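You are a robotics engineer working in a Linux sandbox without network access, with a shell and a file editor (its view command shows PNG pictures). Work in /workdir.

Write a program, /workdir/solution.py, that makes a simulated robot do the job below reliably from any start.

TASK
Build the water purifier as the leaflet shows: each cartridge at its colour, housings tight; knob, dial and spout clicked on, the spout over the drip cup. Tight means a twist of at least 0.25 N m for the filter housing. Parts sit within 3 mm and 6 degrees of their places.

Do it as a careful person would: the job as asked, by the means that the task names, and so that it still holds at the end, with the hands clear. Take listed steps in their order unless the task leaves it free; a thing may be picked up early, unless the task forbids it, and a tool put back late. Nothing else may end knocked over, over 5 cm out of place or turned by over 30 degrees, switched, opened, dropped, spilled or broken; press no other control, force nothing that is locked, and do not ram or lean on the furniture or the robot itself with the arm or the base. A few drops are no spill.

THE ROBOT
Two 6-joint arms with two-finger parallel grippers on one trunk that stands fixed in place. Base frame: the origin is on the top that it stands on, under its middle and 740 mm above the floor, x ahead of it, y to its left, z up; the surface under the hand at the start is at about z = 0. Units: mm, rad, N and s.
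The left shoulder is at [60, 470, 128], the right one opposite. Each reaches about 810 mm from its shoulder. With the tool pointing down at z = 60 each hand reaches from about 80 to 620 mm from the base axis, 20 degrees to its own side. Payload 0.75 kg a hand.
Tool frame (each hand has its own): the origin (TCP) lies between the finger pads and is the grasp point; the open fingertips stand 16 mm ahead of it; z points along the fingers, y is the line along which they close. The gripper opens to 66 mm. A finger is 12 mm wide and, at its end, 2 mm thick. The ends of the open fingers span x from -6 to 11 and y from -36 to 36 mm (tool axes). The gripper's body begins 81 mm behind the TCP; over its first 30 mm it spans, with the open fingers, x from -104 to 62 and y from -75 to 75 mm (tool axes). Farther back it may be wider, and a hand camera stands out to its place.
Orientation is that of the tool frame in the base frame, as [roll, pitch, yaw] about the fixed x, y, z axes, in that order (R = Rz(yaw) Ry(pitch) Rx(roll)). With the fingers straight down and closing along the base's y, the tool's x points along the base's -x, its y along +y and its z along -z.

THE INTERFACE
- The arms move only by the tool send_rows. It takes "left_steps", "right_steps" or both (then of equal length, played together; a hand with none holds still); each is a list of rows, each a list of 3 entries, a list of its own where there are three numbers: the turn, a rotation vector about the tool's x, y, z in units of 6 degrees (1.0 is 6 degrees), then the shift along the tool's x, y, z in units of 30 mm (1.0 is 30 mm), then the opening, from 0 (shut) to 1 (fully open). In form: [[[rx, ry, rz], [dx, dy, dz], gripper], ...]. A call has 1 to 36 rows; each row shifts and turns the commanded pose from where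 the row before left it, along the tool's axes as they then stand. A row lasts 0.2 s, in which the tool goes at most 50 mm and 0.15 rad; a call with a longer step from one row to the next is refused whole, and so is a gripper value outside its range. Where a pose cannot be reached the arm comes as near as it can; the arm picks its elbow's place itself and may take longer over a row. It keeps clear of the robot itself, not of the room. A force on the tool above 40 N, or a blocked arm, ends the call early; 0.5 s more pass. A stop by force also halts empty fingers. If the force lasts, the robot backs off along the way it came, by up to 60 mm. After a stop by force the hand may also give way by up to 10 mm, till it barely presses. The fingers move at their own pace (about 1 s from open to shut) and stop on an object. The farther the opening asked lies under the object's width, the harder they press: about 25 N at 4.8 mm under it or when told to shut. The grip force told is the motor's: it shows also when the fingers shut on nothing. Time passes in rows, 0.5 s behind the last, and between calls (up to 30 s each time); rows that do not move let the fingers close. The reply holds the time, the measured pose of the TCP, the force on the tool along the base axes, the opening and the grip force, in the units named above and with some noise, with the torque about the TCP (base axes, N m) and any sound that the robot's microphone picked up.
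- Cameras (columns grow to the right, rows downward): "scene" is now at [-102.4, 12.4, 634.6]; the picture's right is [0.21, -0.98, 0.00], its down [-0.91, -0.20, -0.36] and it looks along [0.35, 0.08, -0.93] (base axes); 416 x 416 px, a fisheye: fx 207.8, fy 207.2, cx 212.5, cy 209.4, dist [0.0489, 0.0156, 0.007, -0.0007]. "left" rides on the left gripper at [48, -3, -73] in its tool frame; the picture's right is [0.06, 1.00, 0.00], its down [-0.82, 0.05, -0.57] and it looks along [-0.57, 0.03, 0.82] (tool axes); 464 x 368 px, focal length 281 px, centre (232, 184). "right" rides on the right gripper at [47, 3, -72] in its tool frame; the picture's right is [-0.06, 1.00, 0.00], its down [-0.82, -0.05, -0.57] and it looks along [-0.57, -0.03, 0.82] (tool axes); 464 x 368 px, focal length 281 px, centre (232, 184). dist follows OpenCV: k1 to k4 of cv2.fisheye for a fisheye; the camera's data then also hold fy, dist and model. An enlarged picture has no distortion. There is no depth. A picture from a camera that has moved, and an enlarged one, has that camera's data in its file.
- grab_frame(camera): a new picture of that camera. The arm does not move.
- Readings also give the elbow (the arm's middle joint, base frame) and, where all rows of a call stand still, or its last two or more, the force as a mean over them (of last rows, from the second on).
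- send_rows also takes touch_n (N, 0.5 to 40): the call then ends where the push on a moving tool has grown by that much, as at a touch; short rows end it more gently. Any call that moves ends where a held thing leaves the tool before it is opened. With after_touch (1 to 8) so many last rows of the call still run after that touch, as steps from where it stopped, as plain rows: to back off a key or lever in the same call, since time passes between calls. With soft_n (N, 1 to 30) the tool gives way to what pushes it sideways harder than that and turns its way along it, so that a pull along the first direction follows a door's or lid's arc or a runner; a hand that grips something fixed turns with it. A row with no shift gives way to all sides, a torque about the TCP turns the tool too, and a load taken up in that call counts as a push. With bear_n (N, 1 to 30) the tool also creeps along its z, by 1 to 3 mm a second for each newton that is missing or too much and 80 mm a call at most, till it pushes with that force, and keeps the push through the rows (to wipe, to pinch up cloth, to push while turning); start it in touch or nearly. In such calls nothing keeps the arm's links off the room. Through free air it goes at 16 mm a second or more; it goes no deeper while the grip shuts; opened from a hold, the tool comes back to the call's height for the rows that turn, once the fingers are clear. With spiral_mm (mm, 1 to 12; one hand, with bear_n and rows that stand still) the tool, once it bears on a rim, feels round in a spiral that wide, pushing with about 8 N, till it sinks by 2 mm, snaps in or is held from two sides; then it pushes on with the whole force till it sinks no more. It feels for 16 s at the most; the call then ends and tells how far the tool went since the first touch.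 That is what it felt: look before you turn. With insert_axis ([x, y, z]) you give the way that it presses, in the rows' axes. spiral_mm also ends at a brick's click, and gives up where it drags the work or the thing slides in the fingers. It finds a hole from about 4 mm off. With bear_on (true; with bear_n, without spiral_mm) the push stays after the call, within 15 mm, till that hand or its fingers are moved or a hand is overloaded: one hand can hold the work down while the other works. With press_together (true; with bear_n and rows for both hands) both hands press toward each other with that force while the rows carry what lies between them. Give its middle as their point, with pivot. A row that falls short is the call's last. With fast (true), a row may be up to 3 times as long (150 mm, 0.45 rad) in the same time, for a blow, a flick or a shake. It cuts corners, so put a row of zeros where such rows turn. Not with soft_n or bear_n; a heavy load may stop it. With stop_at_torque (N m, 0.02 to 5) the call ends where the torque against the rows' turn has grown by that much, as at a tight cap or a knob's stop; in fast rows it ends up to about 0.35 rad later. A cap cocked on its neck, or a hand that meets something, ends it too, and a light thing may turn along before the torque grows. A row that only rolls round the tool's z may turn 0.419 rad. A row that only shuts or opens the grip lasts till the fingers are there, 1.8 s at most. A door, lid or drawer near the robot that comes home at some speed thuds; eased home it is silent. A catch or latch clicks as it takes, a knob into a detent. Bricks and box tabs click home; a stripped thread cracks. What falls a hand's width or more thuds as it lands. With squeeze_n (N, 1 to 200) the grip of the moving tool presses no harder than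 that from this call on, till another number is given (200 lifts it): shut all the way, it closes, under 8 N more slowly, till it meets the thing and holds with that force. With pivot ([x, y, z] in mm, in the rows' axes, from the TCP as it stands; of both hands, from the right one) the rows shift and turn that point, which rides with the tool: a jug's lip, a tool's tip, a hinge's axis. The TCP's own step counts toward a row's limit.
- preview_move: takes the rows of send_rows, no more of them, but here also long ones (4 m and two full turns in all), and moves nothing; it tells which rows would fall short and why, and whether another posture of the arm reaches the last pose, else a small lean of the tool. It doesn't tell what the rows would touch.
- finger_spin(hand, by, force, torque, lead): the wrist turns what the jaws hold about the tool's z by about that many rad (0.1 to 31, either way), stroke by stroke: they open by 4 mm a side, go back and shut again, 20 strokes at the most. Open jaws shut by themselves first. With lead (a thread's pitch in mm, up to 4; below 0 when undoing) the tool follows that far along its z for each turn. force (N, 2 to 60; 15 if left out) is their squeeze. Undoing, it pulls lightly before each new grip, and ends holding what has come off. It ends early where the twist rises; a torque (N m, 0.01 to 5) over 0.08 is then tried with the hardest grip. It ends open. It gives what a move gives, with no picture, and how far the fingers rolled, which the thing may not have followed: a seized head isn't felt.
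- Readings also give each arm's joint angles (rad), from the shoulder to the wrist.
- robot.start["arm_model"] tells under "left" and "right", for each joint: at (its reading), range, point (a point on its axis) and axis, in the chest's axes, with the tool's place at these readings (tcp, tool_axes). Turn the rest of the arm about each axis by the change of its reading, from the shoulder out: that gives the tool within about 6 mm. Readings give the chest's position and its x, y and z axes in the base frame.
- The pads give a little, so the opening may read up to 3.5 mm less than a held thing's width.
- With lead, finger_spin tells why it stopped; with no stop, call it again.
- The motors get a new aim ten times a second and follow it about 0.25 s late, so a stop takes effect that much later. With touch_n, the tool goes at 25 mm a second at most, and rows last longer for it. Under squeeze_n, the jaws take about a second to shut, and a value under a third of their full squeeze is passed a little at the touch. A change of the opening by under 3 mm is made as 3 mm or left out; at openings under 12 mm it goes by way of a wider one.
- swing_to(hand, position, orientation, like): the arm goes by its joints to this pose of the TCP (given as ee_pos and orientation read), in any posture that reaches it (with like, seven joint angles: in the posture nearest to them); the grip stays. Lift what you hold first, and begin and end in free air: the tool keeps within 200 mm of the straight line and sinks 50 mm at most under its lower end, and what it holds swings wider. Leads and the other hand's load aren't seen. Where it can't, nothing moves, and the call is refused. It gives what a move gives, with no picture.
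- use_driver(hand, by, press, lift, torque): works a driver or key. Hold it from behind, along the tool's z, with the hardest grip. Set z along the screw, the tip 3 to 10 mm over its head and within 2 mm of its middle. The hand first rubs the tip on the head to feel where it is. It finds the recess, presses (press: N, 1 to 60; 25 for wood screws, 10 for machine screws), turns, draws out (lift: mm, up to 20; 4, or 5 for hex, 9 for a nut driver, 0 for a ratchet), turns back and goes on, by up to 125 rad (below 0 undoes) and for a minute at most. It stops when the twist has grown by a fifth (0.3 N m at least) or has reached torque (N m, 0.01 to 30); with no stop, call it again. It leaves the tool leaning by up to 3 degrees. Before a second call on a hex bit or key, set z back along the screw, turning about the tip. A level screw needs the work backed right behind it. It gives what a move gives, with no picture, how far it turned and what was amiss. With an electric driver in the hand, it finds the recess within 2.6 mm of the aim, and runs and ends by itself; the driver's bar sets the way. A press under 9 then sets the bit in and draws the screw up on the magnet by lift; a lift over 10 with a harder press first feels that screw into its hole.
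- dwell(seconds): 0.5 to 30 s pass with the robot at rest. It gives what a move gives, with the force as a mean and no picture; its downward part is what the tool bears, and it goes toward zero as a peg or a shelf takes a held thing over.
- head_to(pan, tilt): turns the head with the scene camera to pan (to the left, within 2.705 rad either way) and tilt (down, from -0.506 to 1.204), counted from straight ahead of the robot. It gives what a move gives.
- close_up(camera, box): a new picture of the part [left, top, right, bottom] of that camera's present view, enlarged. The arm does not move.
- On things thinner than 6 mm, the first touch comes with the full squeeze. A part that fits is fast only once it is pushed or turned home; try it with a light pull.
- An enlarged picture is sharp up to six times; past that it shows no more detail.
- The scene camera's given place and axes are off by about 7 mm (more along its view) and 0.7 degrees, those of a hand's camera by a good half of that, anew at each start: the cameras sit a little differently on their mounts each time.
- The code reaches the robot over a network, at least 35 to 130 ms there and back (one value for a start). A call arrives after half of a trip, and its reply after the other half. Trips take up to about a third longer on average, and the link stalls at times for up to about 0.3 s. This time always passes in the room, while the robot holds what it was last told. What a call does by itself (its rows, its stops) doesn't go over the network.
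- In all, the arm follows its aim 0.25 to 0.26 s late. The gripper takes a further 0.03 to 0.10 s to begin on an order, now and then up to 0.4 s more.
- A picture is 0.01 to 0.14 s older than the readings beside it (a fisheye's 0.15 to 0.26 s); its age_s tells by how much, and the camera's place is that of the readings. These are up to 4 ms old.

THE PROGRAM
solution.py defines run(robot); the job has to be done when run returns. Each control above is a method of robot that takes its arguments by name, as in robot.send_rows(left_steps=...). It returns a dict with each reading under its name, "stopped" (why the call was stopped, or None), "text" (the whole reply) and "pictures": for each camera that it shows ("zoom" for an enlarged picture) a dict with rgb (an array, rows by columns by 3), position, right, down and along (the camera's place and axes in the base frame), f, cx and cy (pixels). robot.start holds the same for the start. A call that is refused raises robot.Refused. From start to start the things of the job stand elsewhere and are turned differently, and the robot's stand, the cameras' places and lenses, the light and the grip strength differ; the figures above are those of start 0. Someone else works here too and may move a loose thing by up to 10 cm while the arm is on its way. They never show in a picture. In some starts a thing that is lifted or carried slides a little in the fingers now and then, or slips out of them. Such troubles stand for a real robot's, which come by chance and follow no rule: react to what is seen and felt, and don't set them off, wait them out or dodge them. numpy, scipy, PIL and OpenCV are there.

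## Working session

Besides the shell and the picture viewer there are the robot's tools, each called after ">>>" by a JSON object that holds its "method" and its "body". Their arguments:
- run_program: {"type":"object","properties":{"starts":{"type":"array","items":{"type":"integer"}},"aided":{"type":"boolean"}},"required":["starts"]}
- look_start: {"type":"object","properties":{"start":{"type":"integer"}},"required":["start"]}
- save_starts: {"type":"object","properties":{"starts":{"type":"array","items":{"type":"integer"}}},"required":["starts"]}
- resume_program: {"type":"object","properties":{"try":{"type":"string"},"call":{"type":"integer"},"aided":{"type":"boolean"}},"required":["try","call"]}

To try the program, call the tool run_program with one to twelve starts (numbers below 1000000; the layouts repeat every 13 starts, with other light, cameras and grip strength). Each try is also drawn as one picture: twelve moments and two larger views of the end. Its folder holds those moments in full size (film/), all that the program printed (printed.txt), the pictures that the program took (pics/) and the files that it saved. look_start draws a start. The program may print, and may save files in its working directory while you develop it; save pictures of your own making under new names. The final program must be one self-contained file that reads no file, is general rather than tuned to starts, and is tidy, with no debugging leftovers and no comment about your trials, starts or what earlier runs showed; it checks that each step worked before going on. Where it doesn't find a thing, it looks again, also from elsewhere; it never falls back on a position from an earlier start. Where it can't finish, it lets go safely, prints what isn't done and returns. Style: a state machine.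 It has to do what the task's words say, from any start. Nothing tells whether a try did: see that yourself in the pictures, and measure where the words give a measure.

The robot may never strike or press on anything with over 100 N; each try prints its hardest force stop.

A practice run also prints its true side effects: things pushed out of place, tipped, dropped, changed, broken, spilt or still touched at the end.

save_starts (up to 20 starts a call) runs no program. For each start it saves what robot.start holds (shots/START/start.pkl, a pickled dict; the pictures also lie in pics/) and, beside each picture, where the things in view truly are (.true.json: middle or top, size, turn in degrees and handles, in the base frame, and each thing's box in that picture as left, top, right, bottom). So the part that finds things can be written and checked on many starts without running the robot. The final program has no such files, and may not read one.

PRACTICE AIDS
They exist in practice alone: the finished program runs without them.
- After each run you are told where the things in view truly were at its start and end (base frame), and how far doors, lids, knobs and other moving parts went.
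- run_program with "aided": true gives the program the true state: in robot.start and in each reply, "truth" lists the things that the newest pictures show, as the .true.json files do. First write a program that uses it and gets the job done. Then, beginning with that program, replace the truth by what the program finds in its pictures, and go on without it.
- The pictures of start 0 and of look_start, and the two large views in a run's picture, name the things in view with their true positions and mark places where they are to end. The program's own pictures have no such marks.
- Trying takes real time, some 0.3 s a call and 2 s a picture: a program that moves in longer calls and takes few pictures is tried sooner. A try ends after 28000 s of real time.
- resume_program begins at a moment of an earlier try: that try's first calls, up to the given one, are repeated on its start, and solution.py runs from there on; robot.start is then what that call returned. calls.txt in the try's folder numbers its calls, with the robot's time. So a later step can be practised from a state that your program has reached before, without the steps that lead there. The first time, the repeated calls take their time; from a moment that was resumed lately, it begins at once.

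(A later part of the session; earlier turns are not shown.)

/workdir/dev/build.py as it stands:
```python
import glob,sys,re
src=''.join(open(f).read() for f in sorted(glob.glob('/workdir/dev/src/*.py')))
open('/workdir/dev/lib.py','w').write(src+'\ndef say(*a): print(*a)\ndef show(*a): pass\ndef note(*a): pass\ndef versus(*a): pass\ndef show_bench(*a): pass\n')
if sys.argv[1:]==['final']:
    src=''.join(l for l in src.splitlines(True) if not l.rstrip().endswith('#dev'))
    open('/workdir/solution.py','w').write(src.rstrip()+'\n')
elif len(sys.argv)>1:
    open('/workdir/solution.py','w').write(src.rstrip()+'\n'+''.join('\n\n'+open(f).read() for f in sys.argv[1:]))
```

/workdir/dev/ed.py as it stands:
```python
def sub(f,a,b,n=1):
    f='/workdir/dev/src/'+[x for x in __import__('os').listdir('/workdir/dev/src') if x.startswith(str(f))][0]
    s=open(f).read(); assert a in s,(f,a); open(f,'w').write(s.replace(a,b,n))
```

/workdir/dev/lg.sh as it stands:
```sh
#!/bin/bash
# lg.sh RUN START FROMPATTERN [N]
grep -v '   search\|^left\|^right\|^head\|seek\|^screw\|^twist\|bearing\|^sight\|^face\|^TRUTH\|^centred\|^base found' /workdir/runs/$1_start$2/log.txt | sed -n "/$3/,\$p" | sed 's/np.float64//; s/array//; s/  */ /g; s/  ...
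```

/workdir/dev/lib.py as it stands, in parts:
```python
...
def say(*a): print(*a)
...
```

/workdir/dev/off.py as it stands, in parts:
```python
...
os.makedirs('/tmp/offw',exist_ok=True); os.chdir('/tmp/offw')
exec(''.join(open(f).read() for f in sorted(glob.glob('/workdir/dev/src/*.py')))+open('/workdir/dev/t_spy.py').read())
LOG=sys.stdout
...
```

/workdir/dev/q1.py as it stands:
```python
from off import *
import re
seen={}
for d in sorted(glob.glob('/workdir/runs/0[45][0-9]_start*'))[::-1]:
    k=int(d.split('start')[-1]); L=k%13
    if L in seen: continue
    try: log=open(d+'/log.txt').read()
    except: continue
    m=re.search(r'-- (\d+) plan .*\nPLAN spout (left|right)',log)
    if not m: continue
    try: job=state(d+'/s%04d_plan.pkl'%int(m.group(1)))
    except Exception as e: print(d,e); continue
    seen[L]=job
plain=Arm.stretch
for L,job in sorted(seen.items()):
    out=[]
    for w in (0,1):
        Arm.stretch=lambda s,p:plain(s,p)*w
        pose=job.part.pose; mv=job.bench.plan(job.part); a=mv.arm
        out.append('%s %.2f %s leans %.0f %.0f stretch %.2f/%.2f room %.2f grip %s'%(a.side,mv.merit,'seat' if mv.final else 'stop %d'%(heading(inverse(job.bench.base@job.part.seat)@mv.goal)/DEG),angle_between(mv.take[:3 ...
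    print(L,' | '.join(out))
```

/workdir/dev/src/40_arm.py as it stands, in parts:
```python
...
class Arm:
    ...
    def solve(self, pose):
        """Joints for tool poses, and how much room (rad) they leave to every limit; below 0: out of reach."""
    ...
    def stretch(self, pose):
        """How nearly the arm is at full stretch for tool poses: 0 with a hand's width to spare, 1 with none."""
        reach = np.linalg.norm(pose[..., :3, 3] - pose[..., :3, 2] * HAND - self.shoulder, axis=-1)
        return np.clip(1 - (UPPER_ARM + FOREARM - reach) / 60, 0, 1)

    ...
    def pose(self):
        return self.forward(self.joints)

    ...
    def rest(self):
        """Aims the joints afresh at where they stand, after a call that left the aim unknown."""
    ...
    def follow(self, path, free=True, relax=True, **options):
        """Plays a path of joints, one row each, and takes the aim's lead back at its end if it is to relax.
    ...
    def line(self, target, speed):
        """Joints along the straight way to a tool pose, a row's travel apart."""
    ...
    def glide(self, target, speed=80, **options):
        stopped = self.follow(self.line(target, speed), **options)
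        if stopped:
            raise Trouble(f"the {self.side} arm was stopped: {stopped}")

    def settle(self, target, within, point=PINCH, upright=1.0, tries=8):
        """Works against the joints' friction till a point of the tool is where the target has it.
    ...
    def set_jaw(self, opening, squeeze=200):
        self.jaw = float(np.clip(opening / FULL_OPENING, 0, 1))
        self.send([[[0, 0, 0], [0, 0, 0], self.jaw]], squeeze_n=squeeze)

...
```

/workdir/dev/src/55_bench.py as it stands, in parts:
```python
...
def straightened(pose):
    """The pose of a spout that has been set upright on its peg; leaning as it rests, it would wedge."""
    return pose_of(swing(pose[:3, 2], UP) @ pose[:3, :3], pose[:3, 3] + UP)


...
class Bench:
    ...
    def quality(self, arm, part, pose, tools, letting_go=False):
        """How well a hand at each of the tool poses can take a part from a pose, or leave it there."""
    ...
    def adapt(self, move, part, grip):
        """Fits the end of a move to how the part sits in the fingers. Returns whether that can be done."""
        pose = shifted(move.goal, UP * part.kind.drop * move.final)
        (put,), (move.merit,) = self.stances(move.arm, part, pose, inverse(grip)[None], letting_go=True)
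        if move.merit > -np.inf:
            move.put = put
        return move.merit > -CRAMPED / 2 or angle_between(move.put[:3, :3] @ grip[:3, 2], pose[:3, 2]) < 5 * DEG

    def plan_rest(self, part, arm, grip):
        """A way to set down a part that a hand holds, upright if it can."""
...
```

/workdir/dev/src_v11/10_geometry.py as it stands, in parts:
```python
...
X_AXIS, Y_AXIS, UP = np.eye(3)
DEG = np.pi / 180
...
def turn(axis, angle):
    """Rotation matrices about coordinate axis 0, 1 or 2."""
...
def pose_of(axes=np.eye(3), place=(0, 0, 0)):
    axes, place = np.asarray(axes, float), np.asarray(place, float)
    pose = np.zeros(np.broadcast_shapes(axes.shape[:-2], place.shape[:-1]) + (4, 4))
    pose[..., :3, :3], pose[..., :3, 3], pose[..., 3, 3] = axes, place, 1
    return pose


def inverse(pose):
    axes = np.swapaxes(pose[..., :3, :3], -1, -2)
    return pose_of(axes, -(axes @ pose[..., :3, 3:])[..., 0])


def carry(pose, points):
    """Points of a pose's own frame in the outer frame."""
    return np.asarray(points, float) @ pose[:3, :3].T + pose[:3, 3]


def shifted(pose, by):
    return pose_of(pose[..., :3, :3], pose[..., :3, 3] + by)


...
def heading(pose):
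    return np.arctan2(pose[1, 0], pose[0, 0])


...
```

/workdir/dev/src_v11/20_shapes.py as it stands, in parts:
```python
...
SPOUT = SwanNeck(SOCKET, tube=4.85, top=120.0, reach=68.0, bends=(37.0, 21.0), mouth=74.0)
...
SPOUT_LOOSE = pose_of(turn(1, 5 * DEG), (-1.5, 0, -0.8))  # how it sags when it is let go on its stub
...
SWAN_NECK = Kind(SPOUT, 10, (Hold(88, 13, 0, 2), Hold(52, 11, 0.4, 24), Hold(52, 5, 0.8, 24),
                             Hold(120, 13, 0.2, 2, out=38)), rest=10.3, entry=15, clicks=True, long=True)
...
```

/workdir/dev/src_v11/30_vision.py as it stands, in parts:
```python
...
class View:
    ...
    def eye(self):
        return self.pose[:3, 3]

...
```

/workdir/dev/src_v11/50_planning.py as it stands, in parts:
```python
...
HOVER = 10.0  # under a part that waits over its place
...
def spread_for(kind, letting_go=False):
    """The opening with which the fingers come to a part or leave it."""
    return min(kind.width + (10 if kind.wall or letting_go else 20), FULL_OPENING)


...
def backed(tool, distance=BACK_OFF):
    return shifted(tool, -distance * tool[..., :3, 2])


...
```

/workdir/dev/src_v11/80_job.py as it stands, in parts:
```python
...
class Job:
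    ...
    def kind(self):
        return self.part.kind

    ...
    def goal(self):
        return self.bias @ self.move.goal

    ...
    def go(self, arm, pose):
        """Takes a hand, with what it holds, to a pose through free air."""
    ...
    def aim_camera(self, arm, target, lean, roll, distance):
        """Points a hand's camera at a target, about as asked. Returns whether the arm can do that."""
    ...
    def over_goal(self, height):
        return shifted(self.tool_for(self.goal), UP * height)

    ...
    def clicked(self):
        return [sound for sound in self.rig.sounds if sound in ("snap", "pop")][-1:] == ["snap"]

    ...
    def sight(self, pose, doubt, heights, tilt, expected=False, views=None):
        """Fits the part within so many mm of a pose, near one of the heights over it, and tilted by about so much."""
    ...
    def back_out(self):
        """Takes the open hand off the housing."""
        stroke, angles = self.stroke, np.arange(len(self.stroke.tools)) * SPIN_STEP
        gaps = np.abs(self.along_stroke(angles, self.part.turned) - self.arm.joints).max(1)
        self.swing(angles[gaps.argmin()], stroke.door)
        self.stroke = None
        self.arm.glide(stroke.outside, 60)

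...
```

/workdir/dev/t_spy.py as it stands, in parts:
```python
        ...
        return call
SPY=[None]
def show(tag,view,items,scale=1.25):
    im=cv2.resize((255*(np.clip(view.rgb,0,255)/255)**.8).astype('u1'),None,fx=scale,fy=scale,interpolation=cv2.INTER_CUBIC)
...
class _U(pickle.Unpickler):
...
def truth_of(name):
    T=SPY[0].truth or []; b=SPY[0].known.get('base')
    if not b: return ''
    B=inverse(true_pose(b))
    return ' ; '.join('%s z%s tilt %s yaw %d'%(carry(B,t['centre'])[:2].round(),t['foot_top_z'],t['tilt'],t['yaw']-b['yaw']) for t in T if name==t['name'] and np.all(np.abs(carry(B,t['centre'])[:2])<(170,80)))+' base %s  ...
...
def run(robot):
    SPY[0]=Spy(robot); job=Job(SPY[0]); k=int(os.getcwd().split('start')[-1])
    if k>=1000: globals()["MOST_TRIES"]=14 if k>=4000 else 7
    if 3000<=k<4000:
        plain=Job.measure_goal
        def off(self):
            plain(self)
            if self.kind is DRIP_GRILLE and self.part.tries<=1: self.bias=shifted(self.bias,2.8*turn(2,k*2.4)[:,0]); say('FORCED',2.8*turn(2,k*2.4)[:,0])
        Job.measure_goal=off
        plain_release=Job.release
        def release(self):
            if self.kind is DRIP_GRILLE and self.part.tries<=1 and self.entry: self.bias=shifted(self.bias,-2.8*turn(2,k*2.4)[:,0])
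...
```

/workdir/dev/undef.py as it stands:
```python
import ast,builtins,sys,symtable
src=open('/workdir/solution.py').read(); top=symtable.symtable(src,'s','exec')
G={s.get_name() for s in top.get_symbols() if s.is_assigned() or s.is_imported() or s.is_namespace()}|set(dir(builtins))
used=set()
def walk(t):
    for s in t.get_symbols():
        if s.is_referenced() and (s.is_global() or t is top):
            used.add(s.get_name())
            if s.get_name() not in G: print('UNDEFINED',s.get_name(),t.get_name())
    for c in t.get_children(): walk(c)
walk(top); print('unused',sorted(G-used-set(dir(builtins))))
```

View /tmp/a.png

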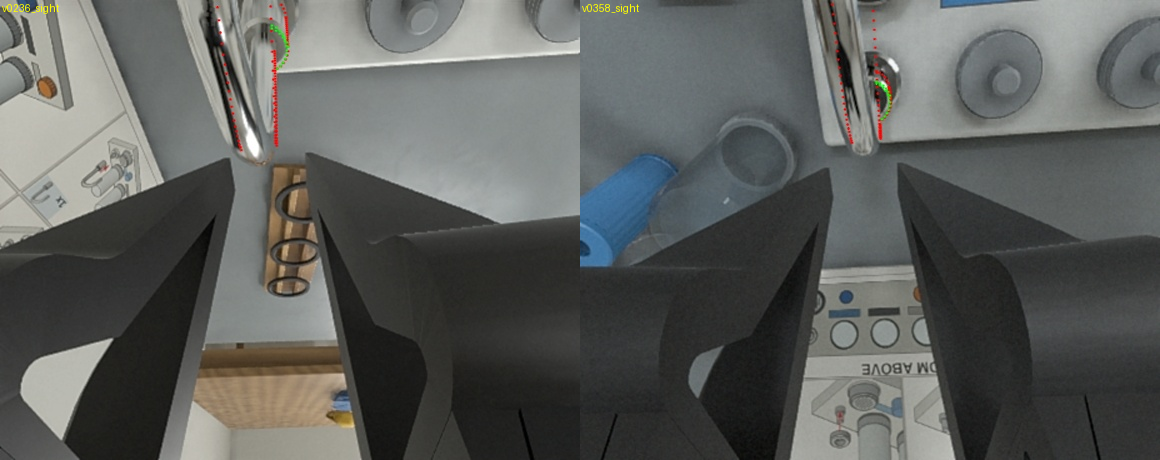

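```bash
cd /workdir/dev; cat > e.py <<'EOF'
from ed import sub
sub(55,'''        if kind is SWAN_NECK and letting_go:  # if it turns in the fingers, the arm has to make up for that
            quality -= 1.5 * arm.stretch(shifted(tools, rise * UP)) ** 2
        elif kind is SWAN_NECK and entry:
            tools = straightened(pose) @ inverse(pose) @ tools
            quality[arm.solve(np.array([tools, shifted(tools, rise * UP)]))[1].min(0) < 0] = -np.inf
''','''        if kind is SWAN_NECK and entry and not letting_go:  # if it turns in the fingers, the arm needs reach to spare
            tools = straightened(pose) @ inverse(pose) @ tools
            quality[arm.solve(np.array([tools, shifted(tools, rise * UP)]))[1].min(0) < 0] = -np.inf
            quality -= 1.2 * arm.stretch(shifted(tools, rise * UP)) ** 2
''')
sub(55,'''        return max(moves, key=lambda move: move.merit + 2.5 * move.goal[2, 2]
''','''        return max(moves, key=lambda move: move.merit + 2.5 * move.goal[2, 2] - arm.stretch(move.put)
''')
sub(80,'''        if not self.bench.adapt(self.move, self.part, self.grip):
            self.move = self.bench.plan_rest(self.part, self.arm, self.grip)
        self.bias = np.eye(4)
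''','''        self.bias = np.eye(4)
        if not (self.bench.adapt(self.move, self.part, self.grip) and self.goal_in_reach()):
            self.move = self.bench.plan_rest(self.part, self.arm, self.grip)
''')
sub(80,'''    def centre(self, height):''','''    def goal_in_reach(self):
        return self.arm.solve(np.array([self.over_goal(0), self.over_goal(self.entry + HOVER)]))[1].min() > -0.1

    def back_away(self):
        """Takes the open hand off a part: back along the fingers if the arm can, else upward."""
        arm = self.arm
        ways = np.array([backed(arm.pose), backed(arm.pose, 40), shifted(arm.pose, 45 * UP)])
        able = arm.solve(ways)[1] > -0.1
        if able.any():
            arm.glide(ways[able.argmax()], 60)

    def centre(self, height):''')
sub(80,'''        self.part.pose, self.grip = self.arm.pose @ self.grip, None
        self.arm.glide(backed(self.arm.pose), 60)
        return self.inspect
''','''        self.part.pose, self.grip, self.move.put = self.arm.pose @ self.grip, None, self.arm.pose
        self.back_away()
        return self.check_heading if self.kind is SWAN_NECK and self.move.final and self.clicked() else self.inspect
''')
sub(80,'''                loose = shifted(self.goal, 3 * UP * final) @ SPOUT_LOOSE
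                fit = self.sight(self.goal if self.clicked() else loose, 3, [0], 0.006, expected=True)
''','''                fit = self.sight(shifted(self.goal, 3 * UP * final) @ SPOUT_LOOSE, 3, [0], 0.006, expected=True)
''')
sub(80,'''                amiss = not self.clicked() or self.kind is SWAN_NECK and fit.outline > 0.65 and abs(miss[2]) > 6 * DEG
''','''                amiss = not self.clicked()
''')
sub(80,'''    def tamp(self):''','''    def check_heading(self):
        """Looks from above whether the spout, now clicked on, is over the cup."""
        part, seat = self.part, self.bench.base @ self.part.seat
        part.pose, part.home, part.done = seat, True, True
        if not self.aim_camera(self.arm, carry(seat, SPOUT.centre), 0.0, 0.0, 240):
            return self.choose
        fit = self.sight(seat, 4, [0], 0.006, expected=True)
        miss = heading(inverse(seat) @ fit.pose)
        say('HEADING %.1f' % (miss / DEG), truth_of('swan-neck spout'))  #dev
        if fit.outline < 0.5 or abs(miss) < 3 * DEG or self.move.tamps > 2:
            return self.choose
        part.pose = self.goal @ pose_of(turn(2, miss))
        return self.correct_heading

    def correct_heading(self):
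        """Takes the spout again as it was let go, and turns it on its stub by what it is off."""
        arm, put = self.arm, self.move.put
        self.move.tamps += 1
        self.go(arm, backed(put, 45))
        arm.settle(backed(put, 45), 2)
        arm.glide(put, 25)
        arm.settle(put, 1.0)
        arm.set_jaw(0)
        miss = heading(inverse(self.goal) @ self.part.pose)
        stub = pose_of(place=self.goal[:3, 3])
        arm.follow(arm.line(stub @ pose_of(turn(2, -miss)) @ inverse(stub) @ arm.pose, 10), free=False)
        arm.set_jaw(spread_for(SWAN_NECK, letting_go=True))
        self.move.put = arm.pose
        self.back_away()
        return self.check_heading

    def tamp(self):''')
sub(80,'''        entry = self.bench.entry(self.part, self.arm.pose @ self.grip)
        self.arm.rest()
        if entry:
''','''        self.arm.rest()
        entry = self.bench.entry(self.part, self.arm.pose @ self.grip)
        if entry:
''')
sub(80,'''        if self.bench.entry(self.part, self.arm.pose @ self.grip):
            return self.retreat
''','''        if self.bench.entry(self.part, self.arm.pose @ self.grip) > self.kind.entry / 2:
            return self.retreat
''')
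sub(80,'''        ways = np.array([backed(arm.pose), backed(arm.pose, 40), shifted(arm.pose, 45 * UP)])
        able = arm.solve(ways)[1] > -0.05
        with suppress(Trouble):
            if self.stroke:
                self.back_out()
            elif able.any() and arm.pose[2, 3] < 180:
                arm.glide(ways[able.argmax()], 40)
''','''        with suppress(Trouble):
            if self.stroke:
                self.back_out()
            elif arm.pose[2, 3] < 180:
                self.back_away()
''')
EOF
python3 e.py; grep -n 'Kind(' src/20_shapes.py | cut -c1-200; python3 q1.py
```

```text
313:SEAL = Kind(RING, 5.5, (Hold(1.2),), rest=0, entry=16, drop=14, wall=27, straddle=52)
314:FILTER = Kind(CARTRIDGE, 40, (Hold(80, 8), Hold(60, 8, 0.3)), rest=16, entry=14)
315:BOWL = Kind(HOUSING, 54, (Hold(95, 8), Hold(65, 8, 0.3)), rest=5, entry=106, drop=10, long=True)
316:MONTH_DIAL = Kind(DIAL, 39.5, (Hold(3),), rest=3, entry=9, straddle=20, clicks=True)
317:FLOW_KNOB = Kind(KNOB, 29.5, (Hold(6),), rest=3, entry=9, straddle=13, clicks=True)
318:DRIP_CUP = Kind(CUP, 54, (Hold(9),), rest=0, entry=5)
319:DRIP_GRILLE = Kind(GRILLE, 47, (Hold(4.5), Hold(6.5, cost=0.6)), rest=16, entry=6, drop=2, straddle=36)
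320:SPOUT_COLLAR = Kind(COLLAR, 36, (Hold(2),), rest=0, entry=25)
321:SWAN_NECK = Kind(SPOUT, 10, (Hold(88, 13, 0, 2), Hold(52, 11, 0.4, 24), Hold(52, 5, 0.8, 24),
0 right 1.05 stop 0 leans 12 14 stretch 0.00/0.71 room 0.02 grip [ 41.  -1. 123.] | right 0.88 stop 29 leans 23 26 stretch 0.00/0.12 room 0.03 grip [ 40.  -1. 124.]
1 right 1.61 stop 90 leans 13 16 stretch 0.00/0.89 room 0.07 grip [ 2.  0. 92.] | right 1.10 stop 90 leans 21 24 stretch 0.00/0.43 room 0.08 grip [ 2.  0. 92.]
2 right 2.11 seat leans 3 0 stretch 0.00/0.00 room 0.42 grip [-3.  0. 91.] | right 2.11 seat leans 3 0 stretch 0.00/0.00 room 0.42 grip [-3.  0. 91.]
3 right 0.99 seat leans 47 43 stretch 0.00/0.78 room 0.30 grip [ 4. -0. 88.] | right 0.99 seat leans 47 43 stretch 0.00/0.78 room 0.30 grip [ 4. -0. 88.]
4 right 2.13 seat leans 3 0 stretch 0.00/0.00 room 0.60 grip [-3. -0. 91.] | right 2.13 seat leans 3 0 stretch 0.00/0.00 room 0.60 grip [-3. -0. 91.]
5 right 2.12 seat leans 3 0 stretch 0.00/0.00 room 0.63 grip [-3.  0. 91.] | right 2.12 seat leans 3 0 stretch 0.00/0.00 room 0.63 grip [-3.  0. 91.]
6 right 2.22 seat leans 3 0 stretch 0.00/0.00 room 0.69 grip [-3. -0. 91.] | right 2.22 seat leans 3 0 stretch 0.00/0.00 room 0.69 grip [-3. -0. 91.]
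7 right 1.21 seat leans 33 37 stretch 0.00/0.00 room 0.08 grip [ 1.  0. 92.] | right 1.21 seat leans 33 37 stretch 0.00/0.00 room 0.08 grip [ 1.  0. 92.]
8 left 0.36 seat leans 30 28 stretch 0.51/0.00 room 0.18 grip [ 36.  -1. 123.] | right 0.86 stop -14 leans 23 24 stretch 0.00/0.03 room 0.06 grip [ 41.  -1. 123.]
9 right 1.27 seat leans 28 24 stretch 0.00/0.83 room 0.30 grip [-2. -0. 92.] | right 1.27 seat leans 28 24 stretch 0.00/0.83 room 0.30 grip [-2. -0. 92.]
10 right 1.26 seat leans 47 43 stretch 0.00/0.67 room 0.35 grip [-0.  0. 92.] | right 1.26 seat leans 47 43 stretch 0.00/0.67 room 0.35 grip [-0.  0. 92.]
11 right 2.11 seat leans 3 0 stretch 0.00/0.00 room 0.52 grip [-3.  0. 91.] | right 2.11 seat leans 3 0 stretch 0.00/0.00 room 0.52 grip [-3.  0. 91.]
12 right 0.99 seat leans 33 37 stretch 0.00/0.86 room 0.09 grip [ 1.  0. 92.] | right 0.99 seat leans 33 37 stretch 0.00/0.86 room 0.09 grip [ 1.  0. 92.]
```

```bash
cd /workdir/dev; cat > e.py <<'EOF'
from ed import sub
sub(80,'''> self.kind.entry / 2:''','''> min(self.kind.entry / 2, 7):''')
sub(80,'''        say('HEADING %.1f' % (miss / DEG), truth_of('swan-neck spout'))  #dev
''','''        say('HEADING %.1f' % (miss / DEG), truth_of('swan-neck spout')); miss += FORCE[0] * (self.move.tamps == 0)  #dev
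''')
sub(80,'''        part.pose = self.goal @ pose_of(turn(2, miss))
''','''        part.pose = seat @ pose_of(turn(2, miss))
''')
sub(80,'''        miss = heading(inverse(self.goal) @ self.part.pose)
        stub = pose_of(place=self.goal[:3, 3])
        arm.follow(arm.line(stub @ pose_of(turn(2, -miss)) @ inverse(stub) @ arm.pose, 10), free=False)
''','''        miss = heading(inverse(self.bench.base @ self.part.seat) @ self.part.pose)
        back = self.goal @ pose_of(turn(2, -miss)) @ inverse(self.goal)
        arm.follow(arm.line(back @ arm.pose, 10), free=False)
''')
s=open('t_spy.py').read()
s=s.replace("SPY=[None]\n","SPY=[None]; FORCE=[0]\n").replace("    if 3000<=k<4000:","    if 1000<=k<2000 and k%2: FORCE[0]=6*DEG*(1 if k%4==1 else -1)\n    if 3000<=k<4000:")
open('t_spy.py','w').write(s)
EOF
python3 e.py; python3 build.py t_spy.py; python3 undef.py; for k in 1040 1041 1035 1043 1048 1049 1052 1037 1042; do echo -n "$k:$((k%13)) "; done
```

```text
unused ['io', 'load_state', 'run', 'sys']
1040:0 1041:1 1035:8 1043:3 1048:8 1049:9 1052:12 1037:10 1042:2 
```

>>> {"method": "run_program", "body": {"starts": [1040,1041,1035,1043,1049,1039,1037,1054], "aided": true}}

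```text
start 1040: the program ran to its end; ended at 358 s after 209 calls; force stops 0; side effects: none; picture: runs/056_start1040/film.png
truly, at the start (base frame, mm): purifier base middle [273.0, 33.0, 28.0], turned 156.0 degrees; sealing ring middle [377.0, 315.0, 17.0], turned -79.0 degrees; sediment cartridge middle [318.0, -372.0, 48.0], turned -26.0 degrees; sealing ring middle [360.0, 403.0, 17.0], turned -79.0 degrees; carbon cartridge middle [261.0, -470.0, 48.0], turned -103.0 degrees; sealing ring middle [343.0, 492.0, 17.0], turned -79.0 degrees; membrane cartridge middle [395.0, -259.0, 48.0], turned 60.0 degrees; spout collar middle [248.0, 264.0, 5.0], turned -68.0 degrees; drip cup middle [196.0, -228.0, 11.0], turned 112.0 degrees; drip grille middle [494.0, 448.0, 5.0], turned -50.0 degrees; filter housing middle [464.0, -160.0, 29.0], turned -14.0 degrees; filter housing middle [493.0, -298.0, 57.0], turned -85.0 degrees; filter housing middle [445.0, -403.0, 29.0], turned -160.0 degrees; swan-neck spout middle [313.0, -147.0, 73.0], turned -104.0 degrees; flow knob middle [80.0, -260.0, 10.0], turned 38.0 degrees; month dial middle [193.0, -303.0, 7.0], turned 97.0 degrees
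truly, at the end (base frame, mm): purifier base middle [273.0, 33.0, 28.0], turned 156.0 degrees; sealing ring middle [377.0, 315.0, 17.0], turned -79.0 degrees; sediment cartridge middle [318.0, -372.0, 48.0], turned -26.0 degrees; sealing ring middle [360.0, 403.0, 17.0], turned -79.0 degrees; carbon cartridge middle [261.0, -470.0, 48.0], turned -103.0 degrees; sealing ring middle [343.0, 492.0, 17.0], turned -79.0 degrees; membrane cartridge middle [395.0, -259.0, 48.0], turned 60.0 degrees; spout collar middle [143.0, 53.0, 31.0], turned 42.0 degrees; drip cup middle [196.0, -228.0, 11.0], turned 112.0 degrees; drip grille middle [494.0, 448.0, 5.0], turned -50.0 degrees; filter housing middle [464.0, -160.0, 29.0], turned -14.0 degrees; filter housing middle [493.0, -298.0, 57.0], turned -85.0 degrees; filter housing middle [445.0, -403.0, 29.0], turned -160.0 degrees; swan-neck spout middle [155.0, 81.0, 99.0], turned 156.0 degrees; flow knob middle [80.0, -260.0, 10.0], turned 38.0 degrees; month dial middle [193.0, -303.0, 7.0], turned 97.0 degrees
the purifier is built

start 1041: the program ran to its end; ended at 309 s after 194 calls; force stops 0; side effects: none; picture: runs/056_start1041/film.png
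truly, at the start (base frame, mm): purifier base middle [243.0, -9.0, 28.0], turned 87.0 degrees; sealing ring middle [394.0, 170.0, 17.0], turned -93.0 degrees; sediment cartridge middle [324.0, -387.0, 48.0], turned -77.0 degrees; sealing ring middle [399.0, 260.0, 17.0], turned -93.0 degrees; carbon cartridge middle [311.0, -448.0, 48.0], turned -93.0 degrees; membrane cartridge middle [344.0, -317.0, 48.0], turned 93.0 degrees; spout collar middle [487.0, -50.0, 5.0], turned 112.0 degrees; drip cup middle [196.0, -439.0, 11.0], turned 104.0 degrees; drip grille middle [504.0, 209.0, 5.0], turned -167.0 degrees; filter housing middle [457.0, -195.0, 29.0], turned 67.0 degrees; filter housing middle [453.0, -311.0, 29.0], turned 4.0 degrees; filter housing middle [415.0, -480.0, 29.0], turned 157.0 degrees; swan-neck spout middle [291.0, -237.0, 73.0], turned -80.0 degrees; flow knob middle [476.0, -382.0, 10.0], turned 127.0 degrees; month dial middle [126.0, -290.0, 7.0], turned 80.0 degrees; ribbed board middle [399.0, 260.0, 7.0], turned -93.0 degrees
truly, at the end (base frame, mm): purifier base middle [243.0, -9.0, 28.0], turned 87.0 degrees; sealing ring middle [394.0, 170.0, 17.0], turned -93.0 degrees; sediment cartridge middle [324.0, -387.0, 48.0], turned -77.0 degrees; sealing ring middle [399.0, 260.0, 17.0], turned -93.0 degrees; carbon cartridge middle [311.0, -448.0, 48.0], turned -93.0 degrees; sealing ring middle [405.0, 350.0, 17.0], turned -93.0 degrees; membrane cartridge middle [344.0, -317.0, 48.0], turned 93.0 degrees; spout collar middle [216.0, 120.0, 31.0], turned 101.0 degrees; drip cup middle [196.0, -439.0, 11.0], turned 104.0 degrees; drip grille middle [504.0, 209.0, 5.0], turned -167.0 degrees; filter housing middle [457.0, -195.0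, 29.0], turned 67.0 degrees; filter housing middle [453.0, -311.0, 29.0], turned 4.0 degrees; filter housing middle [415.0, -480.0, 29.0], turned 157.0 degrees; swan-neck spout middle [246.0, 116.0, 99.0], turned 83.0 degrees; flow knob middle [476.0, -382.0, 10.0], turned 127.0 degrees; month dial middle [126.0, -290.0, 7.0], turned 80.0 degrees
the purifier is built

start 1035: the program ran to its end; ended at 439 s after 213 calls; force stops 0; side effects: none; picture: runs/056_start1035/film.png
truly, at the start (base frame, mm): purifier base middle [265.0, 42.0, 28.0], turned -179.0 degrees; sealing ring middle [303.0, 270.0, 17.0], turned -61.0 degrees; sediment cartridge middle [181.0, -259.0, 48.0], turned -74.0 degrees; sealing ring middle [259.0, 348.0, 17.0], turned -61.0 degrees; carbon cartridge middle [310.0, -446.0, 48.0], turned 37.0 degrees; sealing ring middle [215.0, 427.0, 17.0], turned -61.0 degrees; membrane cartridge middle [257.0, -288.0, 48.0], turned -115.0 degrees; spout collar middle [217.0, 168.0, 5.0], turned -49.0 degrees; drip cup middle [215.0, -374.0, 11.0], turned 154.0 degrees; drip grille middle [396.0, 353.0, 5.0], turned -85.0 degrees; filter housing middle [383.0, -158.0, 29.0], turned -57.0 degrees; filter housing middle [429.0, -303.0, 29.0], turned 160.0 degrees; filter housing middle [444.0, -401.0, 57.0], turned -96.0 degrees; swan-neck spout middle [251.0, -159.0, 73.0], turned -117.0 degrees; flow knob middle [281.0, -84.0, 10.0], turned 46.0 degrees; month dial middle [127.0, -136.0, 7.0], turned 40.0 degrees
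truly, at the end (base frame, mm): purifier base middle [265.0, 42.0, 28.0], turned -179.0 degrees; sealing ring middle [303.0, 270.0, 17.0], turned -61.0 degrees; sediment cartridge middle [181.0, -259.0, 48.0], turned -74.0 degrees; sealing ring middle [259.0, 348.0, 17.0], turned -61.0 degrees; carbon cartridge middle [310.0, -446.0, 48.0], turned 37.0 degrees; sealing ring middle [215.0, 427.0, 17.0], turned -61.0 degrees; membrane cartridge middle [257.0, -288.0, 48.0], turned -115.0 degrees; drip cup middle [215.0, -374.0, 11.0], turned 154.0 degrees; drip grille middle [396.0, 353.0, 5.0], turned -85.0 degrees; filter housing middle [383.0, -158.0, 29.0], turned -57.0 degrees; filter housing middle [429.0, -303.0, 29.0], turned 160.0 degrees; filter housing middle [444.0, -401.0, 57.0], turned -96.0 degrees; swan-neck spout middle [251.0, -159.0, 73.0], turned -117.0 degrees; flow knob middle [281.0, -84.0, 10.0], turned 46.0 degrees; month dial middle [127.0, -136.0, 7.0], turned 40.0 degrees; ribbed board middle [259.0, 348.0, 7.0], turned -61.0 degrees
setback: the spout collar is not where it was
setback: the spout collar is not where it was
setback: the spout collar is not where it was
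setback: the spout collar is not to be seen
setback: the spout collar is not where it was
setback: the spout collar is not where it was
not done: spout collar, spout

start 1043: the program ran to its end; ended at 313 s after 181 calls; force stops 0; side effects: none; picture: runs/056_start1043/film.png
truly, at the start (base frame, mm): purifier base middle [274.0, 54.0, 28.0], turned 13.0 degrees; sealing ring middle [379.0, 265.0, 17.0], turned -90.0 degrees; sediment cartridge middle [352.0, -361.0, 48.0], turned 20.0 degrees; sealing ring middle [379.0, 355.0, 17.0], turned -90.0 degrees; carbon cartridge middle [291.0, -442.0, 48.0], turned -13.0 degrees; sealing ring middle [379.0, 445.0, 17.0], turned -90.0 degrees; membrane cartridge middle [299.0, -238.0, 48.0], turned -74.0 degrees; spout collar middle [483.0, 302.0, 5.0], turned -143.0 degrees; drip cup middle [582.0, -276.0, 11.0], turned 93.0 degrees; drip grille middle [171.0, 277.0, 5.0], turned -36.0 degrees; filter housing middle [476.0, -173.0, 29.0], turned -42.0 degrees; filter housing middle [423.0, -277.0, 57.0], turned -80.0 degrees; filter housing middle [454.0, -461.0, 29.0], turned -131.0 degrees; swan-neck spout middle [329.0, -147.0, 73.0], turned -103.0 degrees; flow knob middle [502.0, 19.0, 10.0], turned -160.0 degrees; month dial middle [127.0, -276.0, 7.0], turned 83.0 degrees
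truly, at the end (base frame, mm): purifier base middle [274.0, 54.0, 28.0], turned 13.0 degrees; sealing ring middle [379.0, 265.0, 17.0], turned -90.0 degrees; sediment cartridge middle [352.0, -361.0, 48.0], turned 20.0 degrees; sealing ring middle [379.0, 355.0, 17.0], turned -90.0 degrees; carbon cartridge middle [291.0, -442.0, 48.0], turned -13.0 degrees; sealing ring middle [379.0, 445.0, 17.0], turned -90.0 degrees; membrane cartridge middle [299.0, -238.0, 48.0], turned -74.0 degrees; spout collar middle [390.0, 115.0, 31.0], turned -45.0 degrees; drip cup middle [582.0, -276.0, 11.0], turned 93.0 degrees; drip grille middle [171.0, 277.0, 5.0], turned -36.0 degrees; filter housing middle [476.0, -173.0, 29.0], turned -42.0 degrees; filter housing middle [423.0, -277.0, 57.0], turned -80.0 degrees; filter housing middle [454.0, -461.0, 29.0], turned -131.0 degrees; swan-neck spout middle [399.0, 81.0, 98.0], turned 14.0 degrees; flow knob middle [502.0, 19.0, 10.0], turned -160.0 degrees; month dial middle [127.0, -276.0, 7.0], turned 83.0 degrees
the purifier is built

start 1049: the program ran to its end; ended at 354 s after 212 calls; force stops 0; side effects: none; picture: runs/056_start1049/film.png
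truly, at the start (base frame, mm): purifier base middle [327.0, -36.0, 28.0], turned 3.0 degrees; sealing ring middle [423.0, 181.0, 17.0], turned -95.0 degrees; sediment cartridge middle [316.0, -404.0, 48.0], turned -72.0 degrees; sealing ring middle [432.0, 271.0, 17.0], turned -95.0 degrees; carbon cartridge middle [255.0, -433.0, 48.0], turned -88.0 degrees; sealing ring middle [440.0, 360.0, 17.0], turned -95.0 degrees; membrane cartridge middle [317.0, -299.0, 48.0], turned 81.0 degrees; spout collar middle [310.0, 142.0, 5.0], turned 127.0 degrees; drip cup middle [235.0, -280.0, 11.0], turned -179.0 degrees; drip grille middle [223.0, 337.0, 5.0], turned -138.0 degrees; filter housing middle [346.0, -172.0, 57.0], turned -97.0 degrees; filter housing middle [421.0, -318.0, 29.0], turned -98.0 degrees; filter housing middle [405.0, -482.0, 29.0], turned -176.0 degrees; swan-neck spout middle [229.0, -182.0, 73.0], turned -103.0 degrees; flow knob middle [513.0, -340.0, 10.0], turned -134.0 degrees; month dial middle [136.0, -244.0, 7.0], turned -30.0 degrees
truly, at the end (base frame, mm): purifier base middle [327.0, -36.0, 28.0], turned 3.0 degrees; sealing ring middle [423.0, 181.0, 17.0], turned -95.0 degrees; sediment cartridge middle [316.0, -404.0, 48.0], turned -72.0 degrees; sealing ring middle [432.0, 271.0, 17.0], turned -95.0 degrees; carbon cartridge middle [255.0, -433.0, 48.0], turned -88.0 degrees; sealing ring middle [440.0, 360.0, 17.0], turned -95.0 degrees; membrane cartridge middle [317.0, -299.0, 48.0], turned 81.0 degrees; spout collar middle [452.0, 5.0, 31.0], turned -159.0 degrees; drip cup middle [235.0, -280.0, 11.0], turned -179.0 degrees; drip grille middle [223.0, 337.0, 5.0], turned -138.0 degrees; filter housing middle [346.0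, -172.0, 57.0], turned -97.0 degrees; filter housing middle [421.0, -318.0, 29.0], turned -98.0 degrees; filter housing middle [405.0, -482.0, 29.0], turned -176.0 degrees; swan-neck spout middle [452.0, -26.0, 99.0], turned 0.0 degrees; flow knob middle [513.0, -340.0, 10.0], turned -134.0 degrees; month dial middle [136.0, -244.0, 7.0], turned -30.0 degrees
the purifier is built

start 1039: the program ran to its end; ended at 288 s after 169 calls; force stops 0; side effects: none; picture: runs/056_start1039/film.png
truly, at the start (base frame, mm): purifier base middle [424.0, -43.0, 28.0], turned 98.0 degrees; sealing ring middle [274.0, 148.0, 17.0], turned -87.0 degrees; sediment cartridge middle [298.0, -483.0, 48.0], turned -101.0 degrees; sealing ring middle [269.0, 238.0, 17.0], turned -87.0 degrees; carbon cartridge middle [311.0, -578.0, 48.0], turned -4.0 degrees; sealing ring middle [264.0, 328.0, 17.0], turned -87.0 degrees; membrane cartridge middle [314.0, -375.0, 48.0], turned 105.0 degrees; spout collar middle [180.0, 143.0, 5.0], turned 23.0 degrees; drip cup middle [164.0, -221.0, 11.0], turned 129.0 degrees; drip grille middle [357.0, 350.0, 5.0], turned 14.0 degrees; filter housing middle [475.0, -280.0, 29.0], turned -10.0 degrees; filter housing middle [427.0, -392.0, 57.0], turned -115.0 degrees; filter housing middle [573.0, -452.0, 29.0], turned -19.0 degrees; swan-neck spout middle [326.0, -274.0, 73.0], turned -90.0 degrees; flow knob middle [282.0, -130.0, 10.0], turned 156.0 degrees; month dial middle [394.0, -515.0, 7.0], turned 173.0 degrees
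truly, at the end (base frame, mm): purifier base middle [424.0, -43.0, 28.0], turned 98.0 degrees; sealing ring middle [274.0, 148.0, 17.0], turned -87.0 degrees; sediment cartridge middle [298.0, -483.0, 48.0], turned -101.0 degrees; sealing ring middle [269.0, 238.0, 17.0], turned -87.0 degrees; carbon cartridge middle [311.0, -578.0, 48.0], turned -4.0 degrees; sealing ring middle [264.0, 328.0, 17.0], turned -87.0 degrees; membrane cartridge middle [314.0, -375.0, 48.0], turned 105.0 degrees; spout collar middle [372.0, 78.0, 31.0], turned 86.0 degrees; drip cup middle [164.0, -221.0, 11.0], turned 129.0 degrees; drip grille middle [357.0, 350.0, 5.0], turned 14.0 degrees; filter housing middle [475.0, -280.0, 29.0], turned -10.0 degrees; filter housing middle [427.0, -392.0, 57.0], turned -115.0 degrees; filter housing middle [573.0, -452.0, 29.0], turned -19.0 degrees; swan-neck spout middle [403.0, 80.0, 99.0], turned 96.0 degrees; flow knob middle [282.0, -130.0, 10.0], turned 156.0 degrees; month dial middle [394.0, -515.0, 7.0], turned 173.0 degrees
the purifier is built

start 1037: the program ran to its end; ended at 305 s after 205 calls; force stops 0; side effects: none; picture: runs/056_start1037/film.png
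truly, at the start (base frame, mm): purifier base middle [305.0, 68.0, 28.0], turned -3.0 degrees; sealing ring middle [462.0, 265.0, 17.0], turned -77.0 degrees; sediment cartridge middle [375.0, -313.0, 48.0], turned -88.0 degrees; sealing ring middle [442.0, 353.0, 17.0], turned -77.0 degrees; carbon cartridge middle [326.0, -443.0, 48.0], turned -117.0 degrees; sealing ring middle [422.0, 441.0, 17.0], turned -77.0 degrees; membrane cartridge middle [371.0, -222.0, 48.0], turned 86.0 degrees; spout collar middle [253.0, 446.0, 5.0], turned -11.0 degrees; drip cup middle [203.0, -216.0, 11.0], turned -138.0 degrees; drip grille middle [299.0, 204.0, 5.0], turned 65.0 degrees; filter housing middle [500.0, -178.0, 29.0], turned 170.0 degrees; filter housing middle [488.0, -312.0, 29.0], turned -92.0 degrees; filter housing middle [496.0, -487.0, 29.0], turned -178.0 degrees; swan-neck spout middle [363.0, -109.0, 73.0], turned -97.0 degrees; flow knob middle [314.0, -228.0, 10.0], turned 9.0 degrees; month dial middle [68.0, -322.0, 7.0], turned -11.0 degrees
truly, at the end (base frame, mm): purifier base middle [305.0, 68.0, 28.0], turned -3.0 degrees; sealing ring middle [462.0, 265.0, 17.0], turned -77.0 degrees; sediment cartridge middle [375.0, -313.0, 48.0], turned -88.0 degrees; sealing ring middle [442.0, 353.0, 17.0], turned -77.0 degrees; carbon cartridge middle [326.0, -443.0, 48.0], turned -117.0 degrees; sealing ring middle [422.0, 441.0, 17.0], turned -77.0 degrees; membrane cartridge middle [371.0, -222.0, 48.0], turned 86.0 degrees; spout collar middle [434.0, 95.0, 31.0], turned 37.0 degrees; drip cup middle [203.0, -216.0, 11.0], turned -138.0 degrees; drip grille middle [299.0, 204.0, 5.0], turned 65.0 degrees; filter housing middle [500.0, -178.0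, 29.0], turned 170.0 degrees; filter housing middle [488.0, -312.0, 29.0], turned -92.0 degrees; filter housing middle [496.0, -487.0, 29.0], turned -178.0 degrees; swan-neck spout middle [433.0, 64.0, 99.0], turned -1.0 degrees; flow knob middle [314.0, -228.0, 10.0], turned 9.0 degrees; month dial middle [68.0, -322.0, 7.0], turned -11.0 degrees
setback: the right arm was stopped: stopped in row 3 (right hand): the force on the tool changed by as much as was asked; the commanded pose now lies on the row's line, as far along as the tool got
the purifier is built

start 1054: the program ran to its end; ended at 323 s after 192 calls; force stops 0; side effects: none; picture: runs/056_start1054/film.png
truly, at the start (base frame, mm): purifier base middle [243.0, -9.0, 28.0], turned 87.0 degrees; sealing ring middle [394.0, 170.0, 17.0], turned -93.0 degrees; sediment cartridge middle [324.0, -387.0, 48.0], turned -77.0 degrees; sealing ring middle [399.0, 260.0, 17.0], turned -93.0 degrees; carbon cartridge middle [311.0, -448.0, 48.0], turned -93.0 degrees; sealing ring middle [405.0, 350.0, 17.0], turned -93.0 degrees; membrane cartridge middle [344.0, -317.0, 48.0], turned 93.0 degrees; spout collar middle [487.0, -50.0, 5.0], turned 112.0 degrees; drip cup middle [196.0, -439.0, 11.0], turned 104.0 degrees; drip grille middle [504.0, 209.0, 5.0], turned -167.0 degrees; filter housing middle [457.0, -195.0, 29.0], turned 67.0 degrees; filter housing middle [453.0, -311.0, 29.0], turned 4.0 degrees; filter housing middle [415.0, -480.0, 29.0], turned 157.0 degrees; swan-neck spout middle [291.0, -237.0, 73.0], turned -80.0 degrees; flow knob middle [476.0, -382.0, 10.0], turned 127.0 degrees; month dial middle [126.0, -290.0, 7.0], turned 80.0 degrees
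truly, at the end (base frame, mm): purifier base middle [243.0, -9.0, 28.0], turned 87.0 degrees; sealing ring middle [394.0, 170.0, 17.0], turned -93.0 degrees; sediment cartridge middle [324.0, -387.0, 48.0], turned -77.0 degrees; sealing ring middle [399.0, 260.0, 17.0], turned -93.0 degrees; carbon cartridge middle [311.0, -448.0, 48.0], turned -93.0 degrees; sealing ring middle [405.0, 350.0, 17.0], turned -93.0 degrees; membrane cartridge middle [344.0, -317.0, 48.0], turned 93.0 degrees; spout collar middle [216.0, 119.0, 31.0], turned 95.0 degrees; drip cup middle [196.0, -439.0, 11.0], turned 104.0 degrees; drip grille middle [504.0, 209.0, 5.0], turned -167.0 degrees; filter housing middle [457.0, -195.0, 29.0], turned 67.0 degrees; filter housing middle [453.0, -311.0, 29.0], turned 4.0 degrees; filter housing middle [415.0, -480.0, 29.0], turned 157.0 degrees; swan-neck spout middle [246.0, 116.0, 99.0], turned 82.0 degrees; flow knob middle [476.0, -382.0, 10.0], turned 127.0 degrees; month dial middle [126.0, -290.0, 7.0], turned 80.0 degrees
the purifier is built
```

```bash
cd /workdir/dev; for k in 1040 1041 1043 1049 1039 1037 1054; do echo "== $k"; grep 'HEADING\|TROUBLE\|PLAN spout [lr]' /workdir/runs/056_start$k/log.txt | sed 's/np.float64//; s/array//; s/  */ /g' | cut -c1-110; done; ./lg.sh 056 1035 'PLAN' 30; grep -n 'sight' /workdir/runs/056_start1035/log.txt | cut -c1-200 | head
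```

```text
== 1040
PLAN spout right merit 0.87 (([140.63, 54.85]), (94.6132861622498)) leans 23 26 from [ 345.02 -151.6 11.94] tr
PLAN spout left merit 1.32 (([140.63, 54.85]), (64.61328616224982)) leans 12 11 from [138.54 49.17 37.95] trut
PLAN spout left merit 1.31 seat leans 48 43 from [140.16 54.46 39.67] truth [0.7 0.3 1.4 4.7 4. ]
== 1041
PLAN spout right merit 1.09 (([217.63, 120.61]), (85.48777185048404)) leans 21 24 from [ 329.77 -230.16 12.16]
PLAN spout left merit 1.89 seat leans 21 16 from [219.09 118.84 39.09] truth [-0.2 -1.1 0.8 4.8 4. ]
HEADING 2.9 [126. 4.] z[36.0, 161.0] tilt 0 yaw -2 base [243.0, -9.0, 28.0] 87.0
HEADING 1.3 [125. 4.] z[36.0, 161.0] tilt 0 yaw -4 base [243.0, -9.0, 28.0] 87.0
== 1043
PLAN spout right merit 0.97 seat leans 47 43 from [ 360.2 -157.17 11.96] truth [ 2.3 1.6 -0.6 3.7 4. ]
HEADING -0.6 [126. 3.] z[36.0, 161.0] tilt 0 yaw -2 base [274.0, 54.0, 28.0] 13.0
HEADING -3.1 [127. -3.] z[32.0, 164.0] tilt 5 yaw 0 base [274.0, 54.0, 28.0] 13.0
HEADING -2.0 [128. -2.] z[32.0, 164.0] tilt 4 yaw 1 base [274.0, 54.0, 28.0] 13.0
== 1049
PLAN spout right merit 1.27 seat leans 28 24 from [ 266.24 -193.67 11.85] truth [-0.4 1.9 -0.7 3.5 4. ]
HEADING -1.1 [125. 3.] z[36.0, 161.0] tilt 0 yaw -3 base [327.0, -36.0, 28.0] 3.0
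HEADING -3.6 [125. 3.] z[36.0, 161.0] tilt 0 yaw -3 base [327.0, -36.0, 28.0] 3.0
HEADING -3.8 [125. 3.] z[36.0, 161.0] tilt 0 yaw -3 base [327.0, -36.0, 28.0] 3.0
HEADING -1.1 [125. 3.] z[36.0, 161.0] tilt 0 yaw -3 base [327.0, -36.0, 28.0] 3.0
== 1039
PLAN spout right merit 0.89 seat leans 33 37 from [ 357.49 -272.86 12.04] truth [-2. 1.6 -0.5 3.6 4. ]
HEADING -1.8 [125. 4.] z[36.0, 161.0] tilt 0 yaw -2 base [424.0, -43.0, 28.0] 98.0
HEADING -2.1 [125. 4.] z[36.0, 161.0] tilt 0 yaw -2 base [424.0, -43.0, 28.0] 98.0
== 1037
PLAN spout right merit 1.24 seat leans 47 43 from [ 405.41 -118.32 11.96] truth [ 1.9 1.7 -0.6 3.7 4. ]
TROUBLE insert the right arm was stopped: stopped in row 3 (right hand): the force on the tool changed by as m
HEADING 1.8 [128. 3.] z[36.0, 161.0] tilt 0 yaw 2 base [305.0, 68.0, 28.0] -3.0
== 1054
PLAN spout right merit 1.11 (([217.15, 120.17]), (85.25585499119872)) leans 21 24 from [ 327.67 -231.27 12.11]
PLAN spout left merit 1.89 seat leans 13 8 from [215.79 114.56 38.22] truth [-1.8 -4.8 -0.1 4.8 5. ]
HEADING 6.8 [128. 3.] z[36.0, 161.0] tilt 0 yaw 1 base [243.0, -9.0, 28.0] 87.0
HEADING 4.0 [127. 3.] z[36.0, 161.0] tilt 0 yaw -1 base [243.0, -9.0, 28.0] 87.0
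HEADING 0.3 [125. 4.] z[36.0, 161.0] tilt 0 yaw -5 base [243.0, -9.0, 28.0] 87.0
PLAN spout collar left merit 0.81 (([186.46, 223.54]), (-45.00000000000002)) leans 43 47 from [216.82 169.63 -0.03] truth [-1.3 -1.4 -0. 0. 0. ]
58:approach 60:locate 62:grasp grasp err 0.9 opening 34.6 force 32.8 shift [-0.86 0.8 0.02]
66:lift grip 0.89/0.88 vis 0.84 [-0.11 1.56 -0.09 -0.37 -0.19 -0.47] opening 34.6 truth [-2.2 -2.6 0.8 1.9 0. ] before [-2.9 -2.6 0.7 0.3 0. ]
69:bring 71:align grip 0.85/0.85 vis 0.84 [-0.15 -1.43 -0.03 -0.35 -1.19 0.16] opening 34.6 truth [-1.3 -2.2 0.8 90.4 90. ] before [-1.9 -3.2 0.5 89. 90. ]
73:set_down down to -2 [-0.4 -0.54 1.07] [-0.7, 2.5, 2.9]
down to -2 [-0.43 -0.65 0.96] [0.7, -1.6, 3.6]
76:release 78:inspect 80:survey BENCH off [('spout collar', None)]
89:search 91:visit 92:plan PLAN spout collar right merit 1.10 (([270., 180.]), (0.0)) leans 31 31 from [ 296.26 -322.25 -0.04] truth [ 103.4 -545.6 -13. 0. 90. ]
92:approach 94:locate TROUBLE locate the spout collar is not where it was
96:retreat 99:choose 99:survey BENCH off [('spout collar', None)]
108:search 115:visit 116:review fallen: level 0.24 leaning 0.32 [ 185.8 -174.2 27. 90.4 90. ] [ 167.4 -160.8 20.6 115.8 90. ]
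TROUBLE review the spout collar is not where it was
118:retreat 121:choose 121:survey BENCH off [('spout collar', None)]
130:search 137:visit 139:review fallen: level 0.04 leaning 0.04 [ 160.6 -815.7 0.6 90. 90. ] [ 173.1 -798.4 -12.5 72.2 90. ]
TROUBLE review the spout collar is not where it was
141:retreat 144:choose 144:survey BENCH off [('spout collar', None)]
153:search TROUBLE search the spout collar is not to be seen
167:retreat 167:choose 167:survey BENCH off [('spout collar', None)]
176:search 183:visit 185:review fallen: level 0.20 leaning 0.47 [ 163.9 -165.6 25.7 90.1 90. ] [ 164.5 -181.9 38.2 72.5 90. ]
TROUBLE review the spout collar is not where it was
187:retreat 190:choose 190:survey BENCH off [('spout collar', None)]
199:search 206:visit 207:review fallen: level 0.24 leaning 0.46 [ 164. -164.8 27.2 90.1 90. ] [ 176.2 -164.9 14. 52.1 90. ]
TROUBLE review the spout collar is not where it was
209:give_up 212:finish 
328:sight spout collar found 0.76/0.70 w0.72 vis 1.00 [-0.09  0.48 -0.   -1.14 -0.51  0.34] truth [-2.4 -1.9  0.3  0.5  0. ]
344:sight spout collar found 0.75/0.75 w0.72 vis 1.00 [ 0.03  0.02 -0.21  1.03  1.7   1.17] truth [-1.8 -1.7  0.7 90.  90. ]
358:sight spout collar found 0.11/0.11 w0.07 vis 1.00 [  0.02   0.01   0.   -11.4   -9.51   5.31] truth [  92.  -555.2   -7.7    0.    90. ]
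384:sight spout collar found 0.22/0.25 w0.19 vis 0.99 [-0.37  0.    0.76  3.45 -6.69  1.58] truth [ 185.8 -174.2   27.    90.4   90. ]
386:sight spout collar found 0.26/0.26 w0.12 vis 0.95 [ 0.12  0.02  4.41 -0.86  2.83  1.42] truth [ 164.  -165.    26.9   90.1   90. ]
388:sight spout collar found 0.27/0.31 w0.16 vis 0.93 [-13.17   2.34   4.66  -5.34 -13.06   6.42] truth [ 176.6 -180.7   30.9  103.1   90. ]
390:sight spout collar found 0.23/0.23 w0.10 vis 0.89 [ 5.99  0.46 -1.53  0.49  0.7  -0.71] truth [ 164.8 -167.2   24.4   96.    90. ]
392:sight spout collar found 0.31/0.33 w0.20 vis 0.88 [-25.71   3.91  -1.19 -14.96   7.19  -2.87] truth [ 167.4 -160.8   20.6  115.8   90. ]
412:sight spout collar found 0.04/0.04 w0.03 vis 1.00 [ 0.01 -0.02  6.61  0.87 -4.36  1.05] truth [ 160.6 -815.7    0.6   90.    90. ]
414:sight spout collar found 0.03/0.03 w0.02 vis 1.00 [-0.26  1.21 -0.49 -0.19 -0.41 -0.41] truth [ 159.8 -812.4   -1.    91.2   90. ]
```

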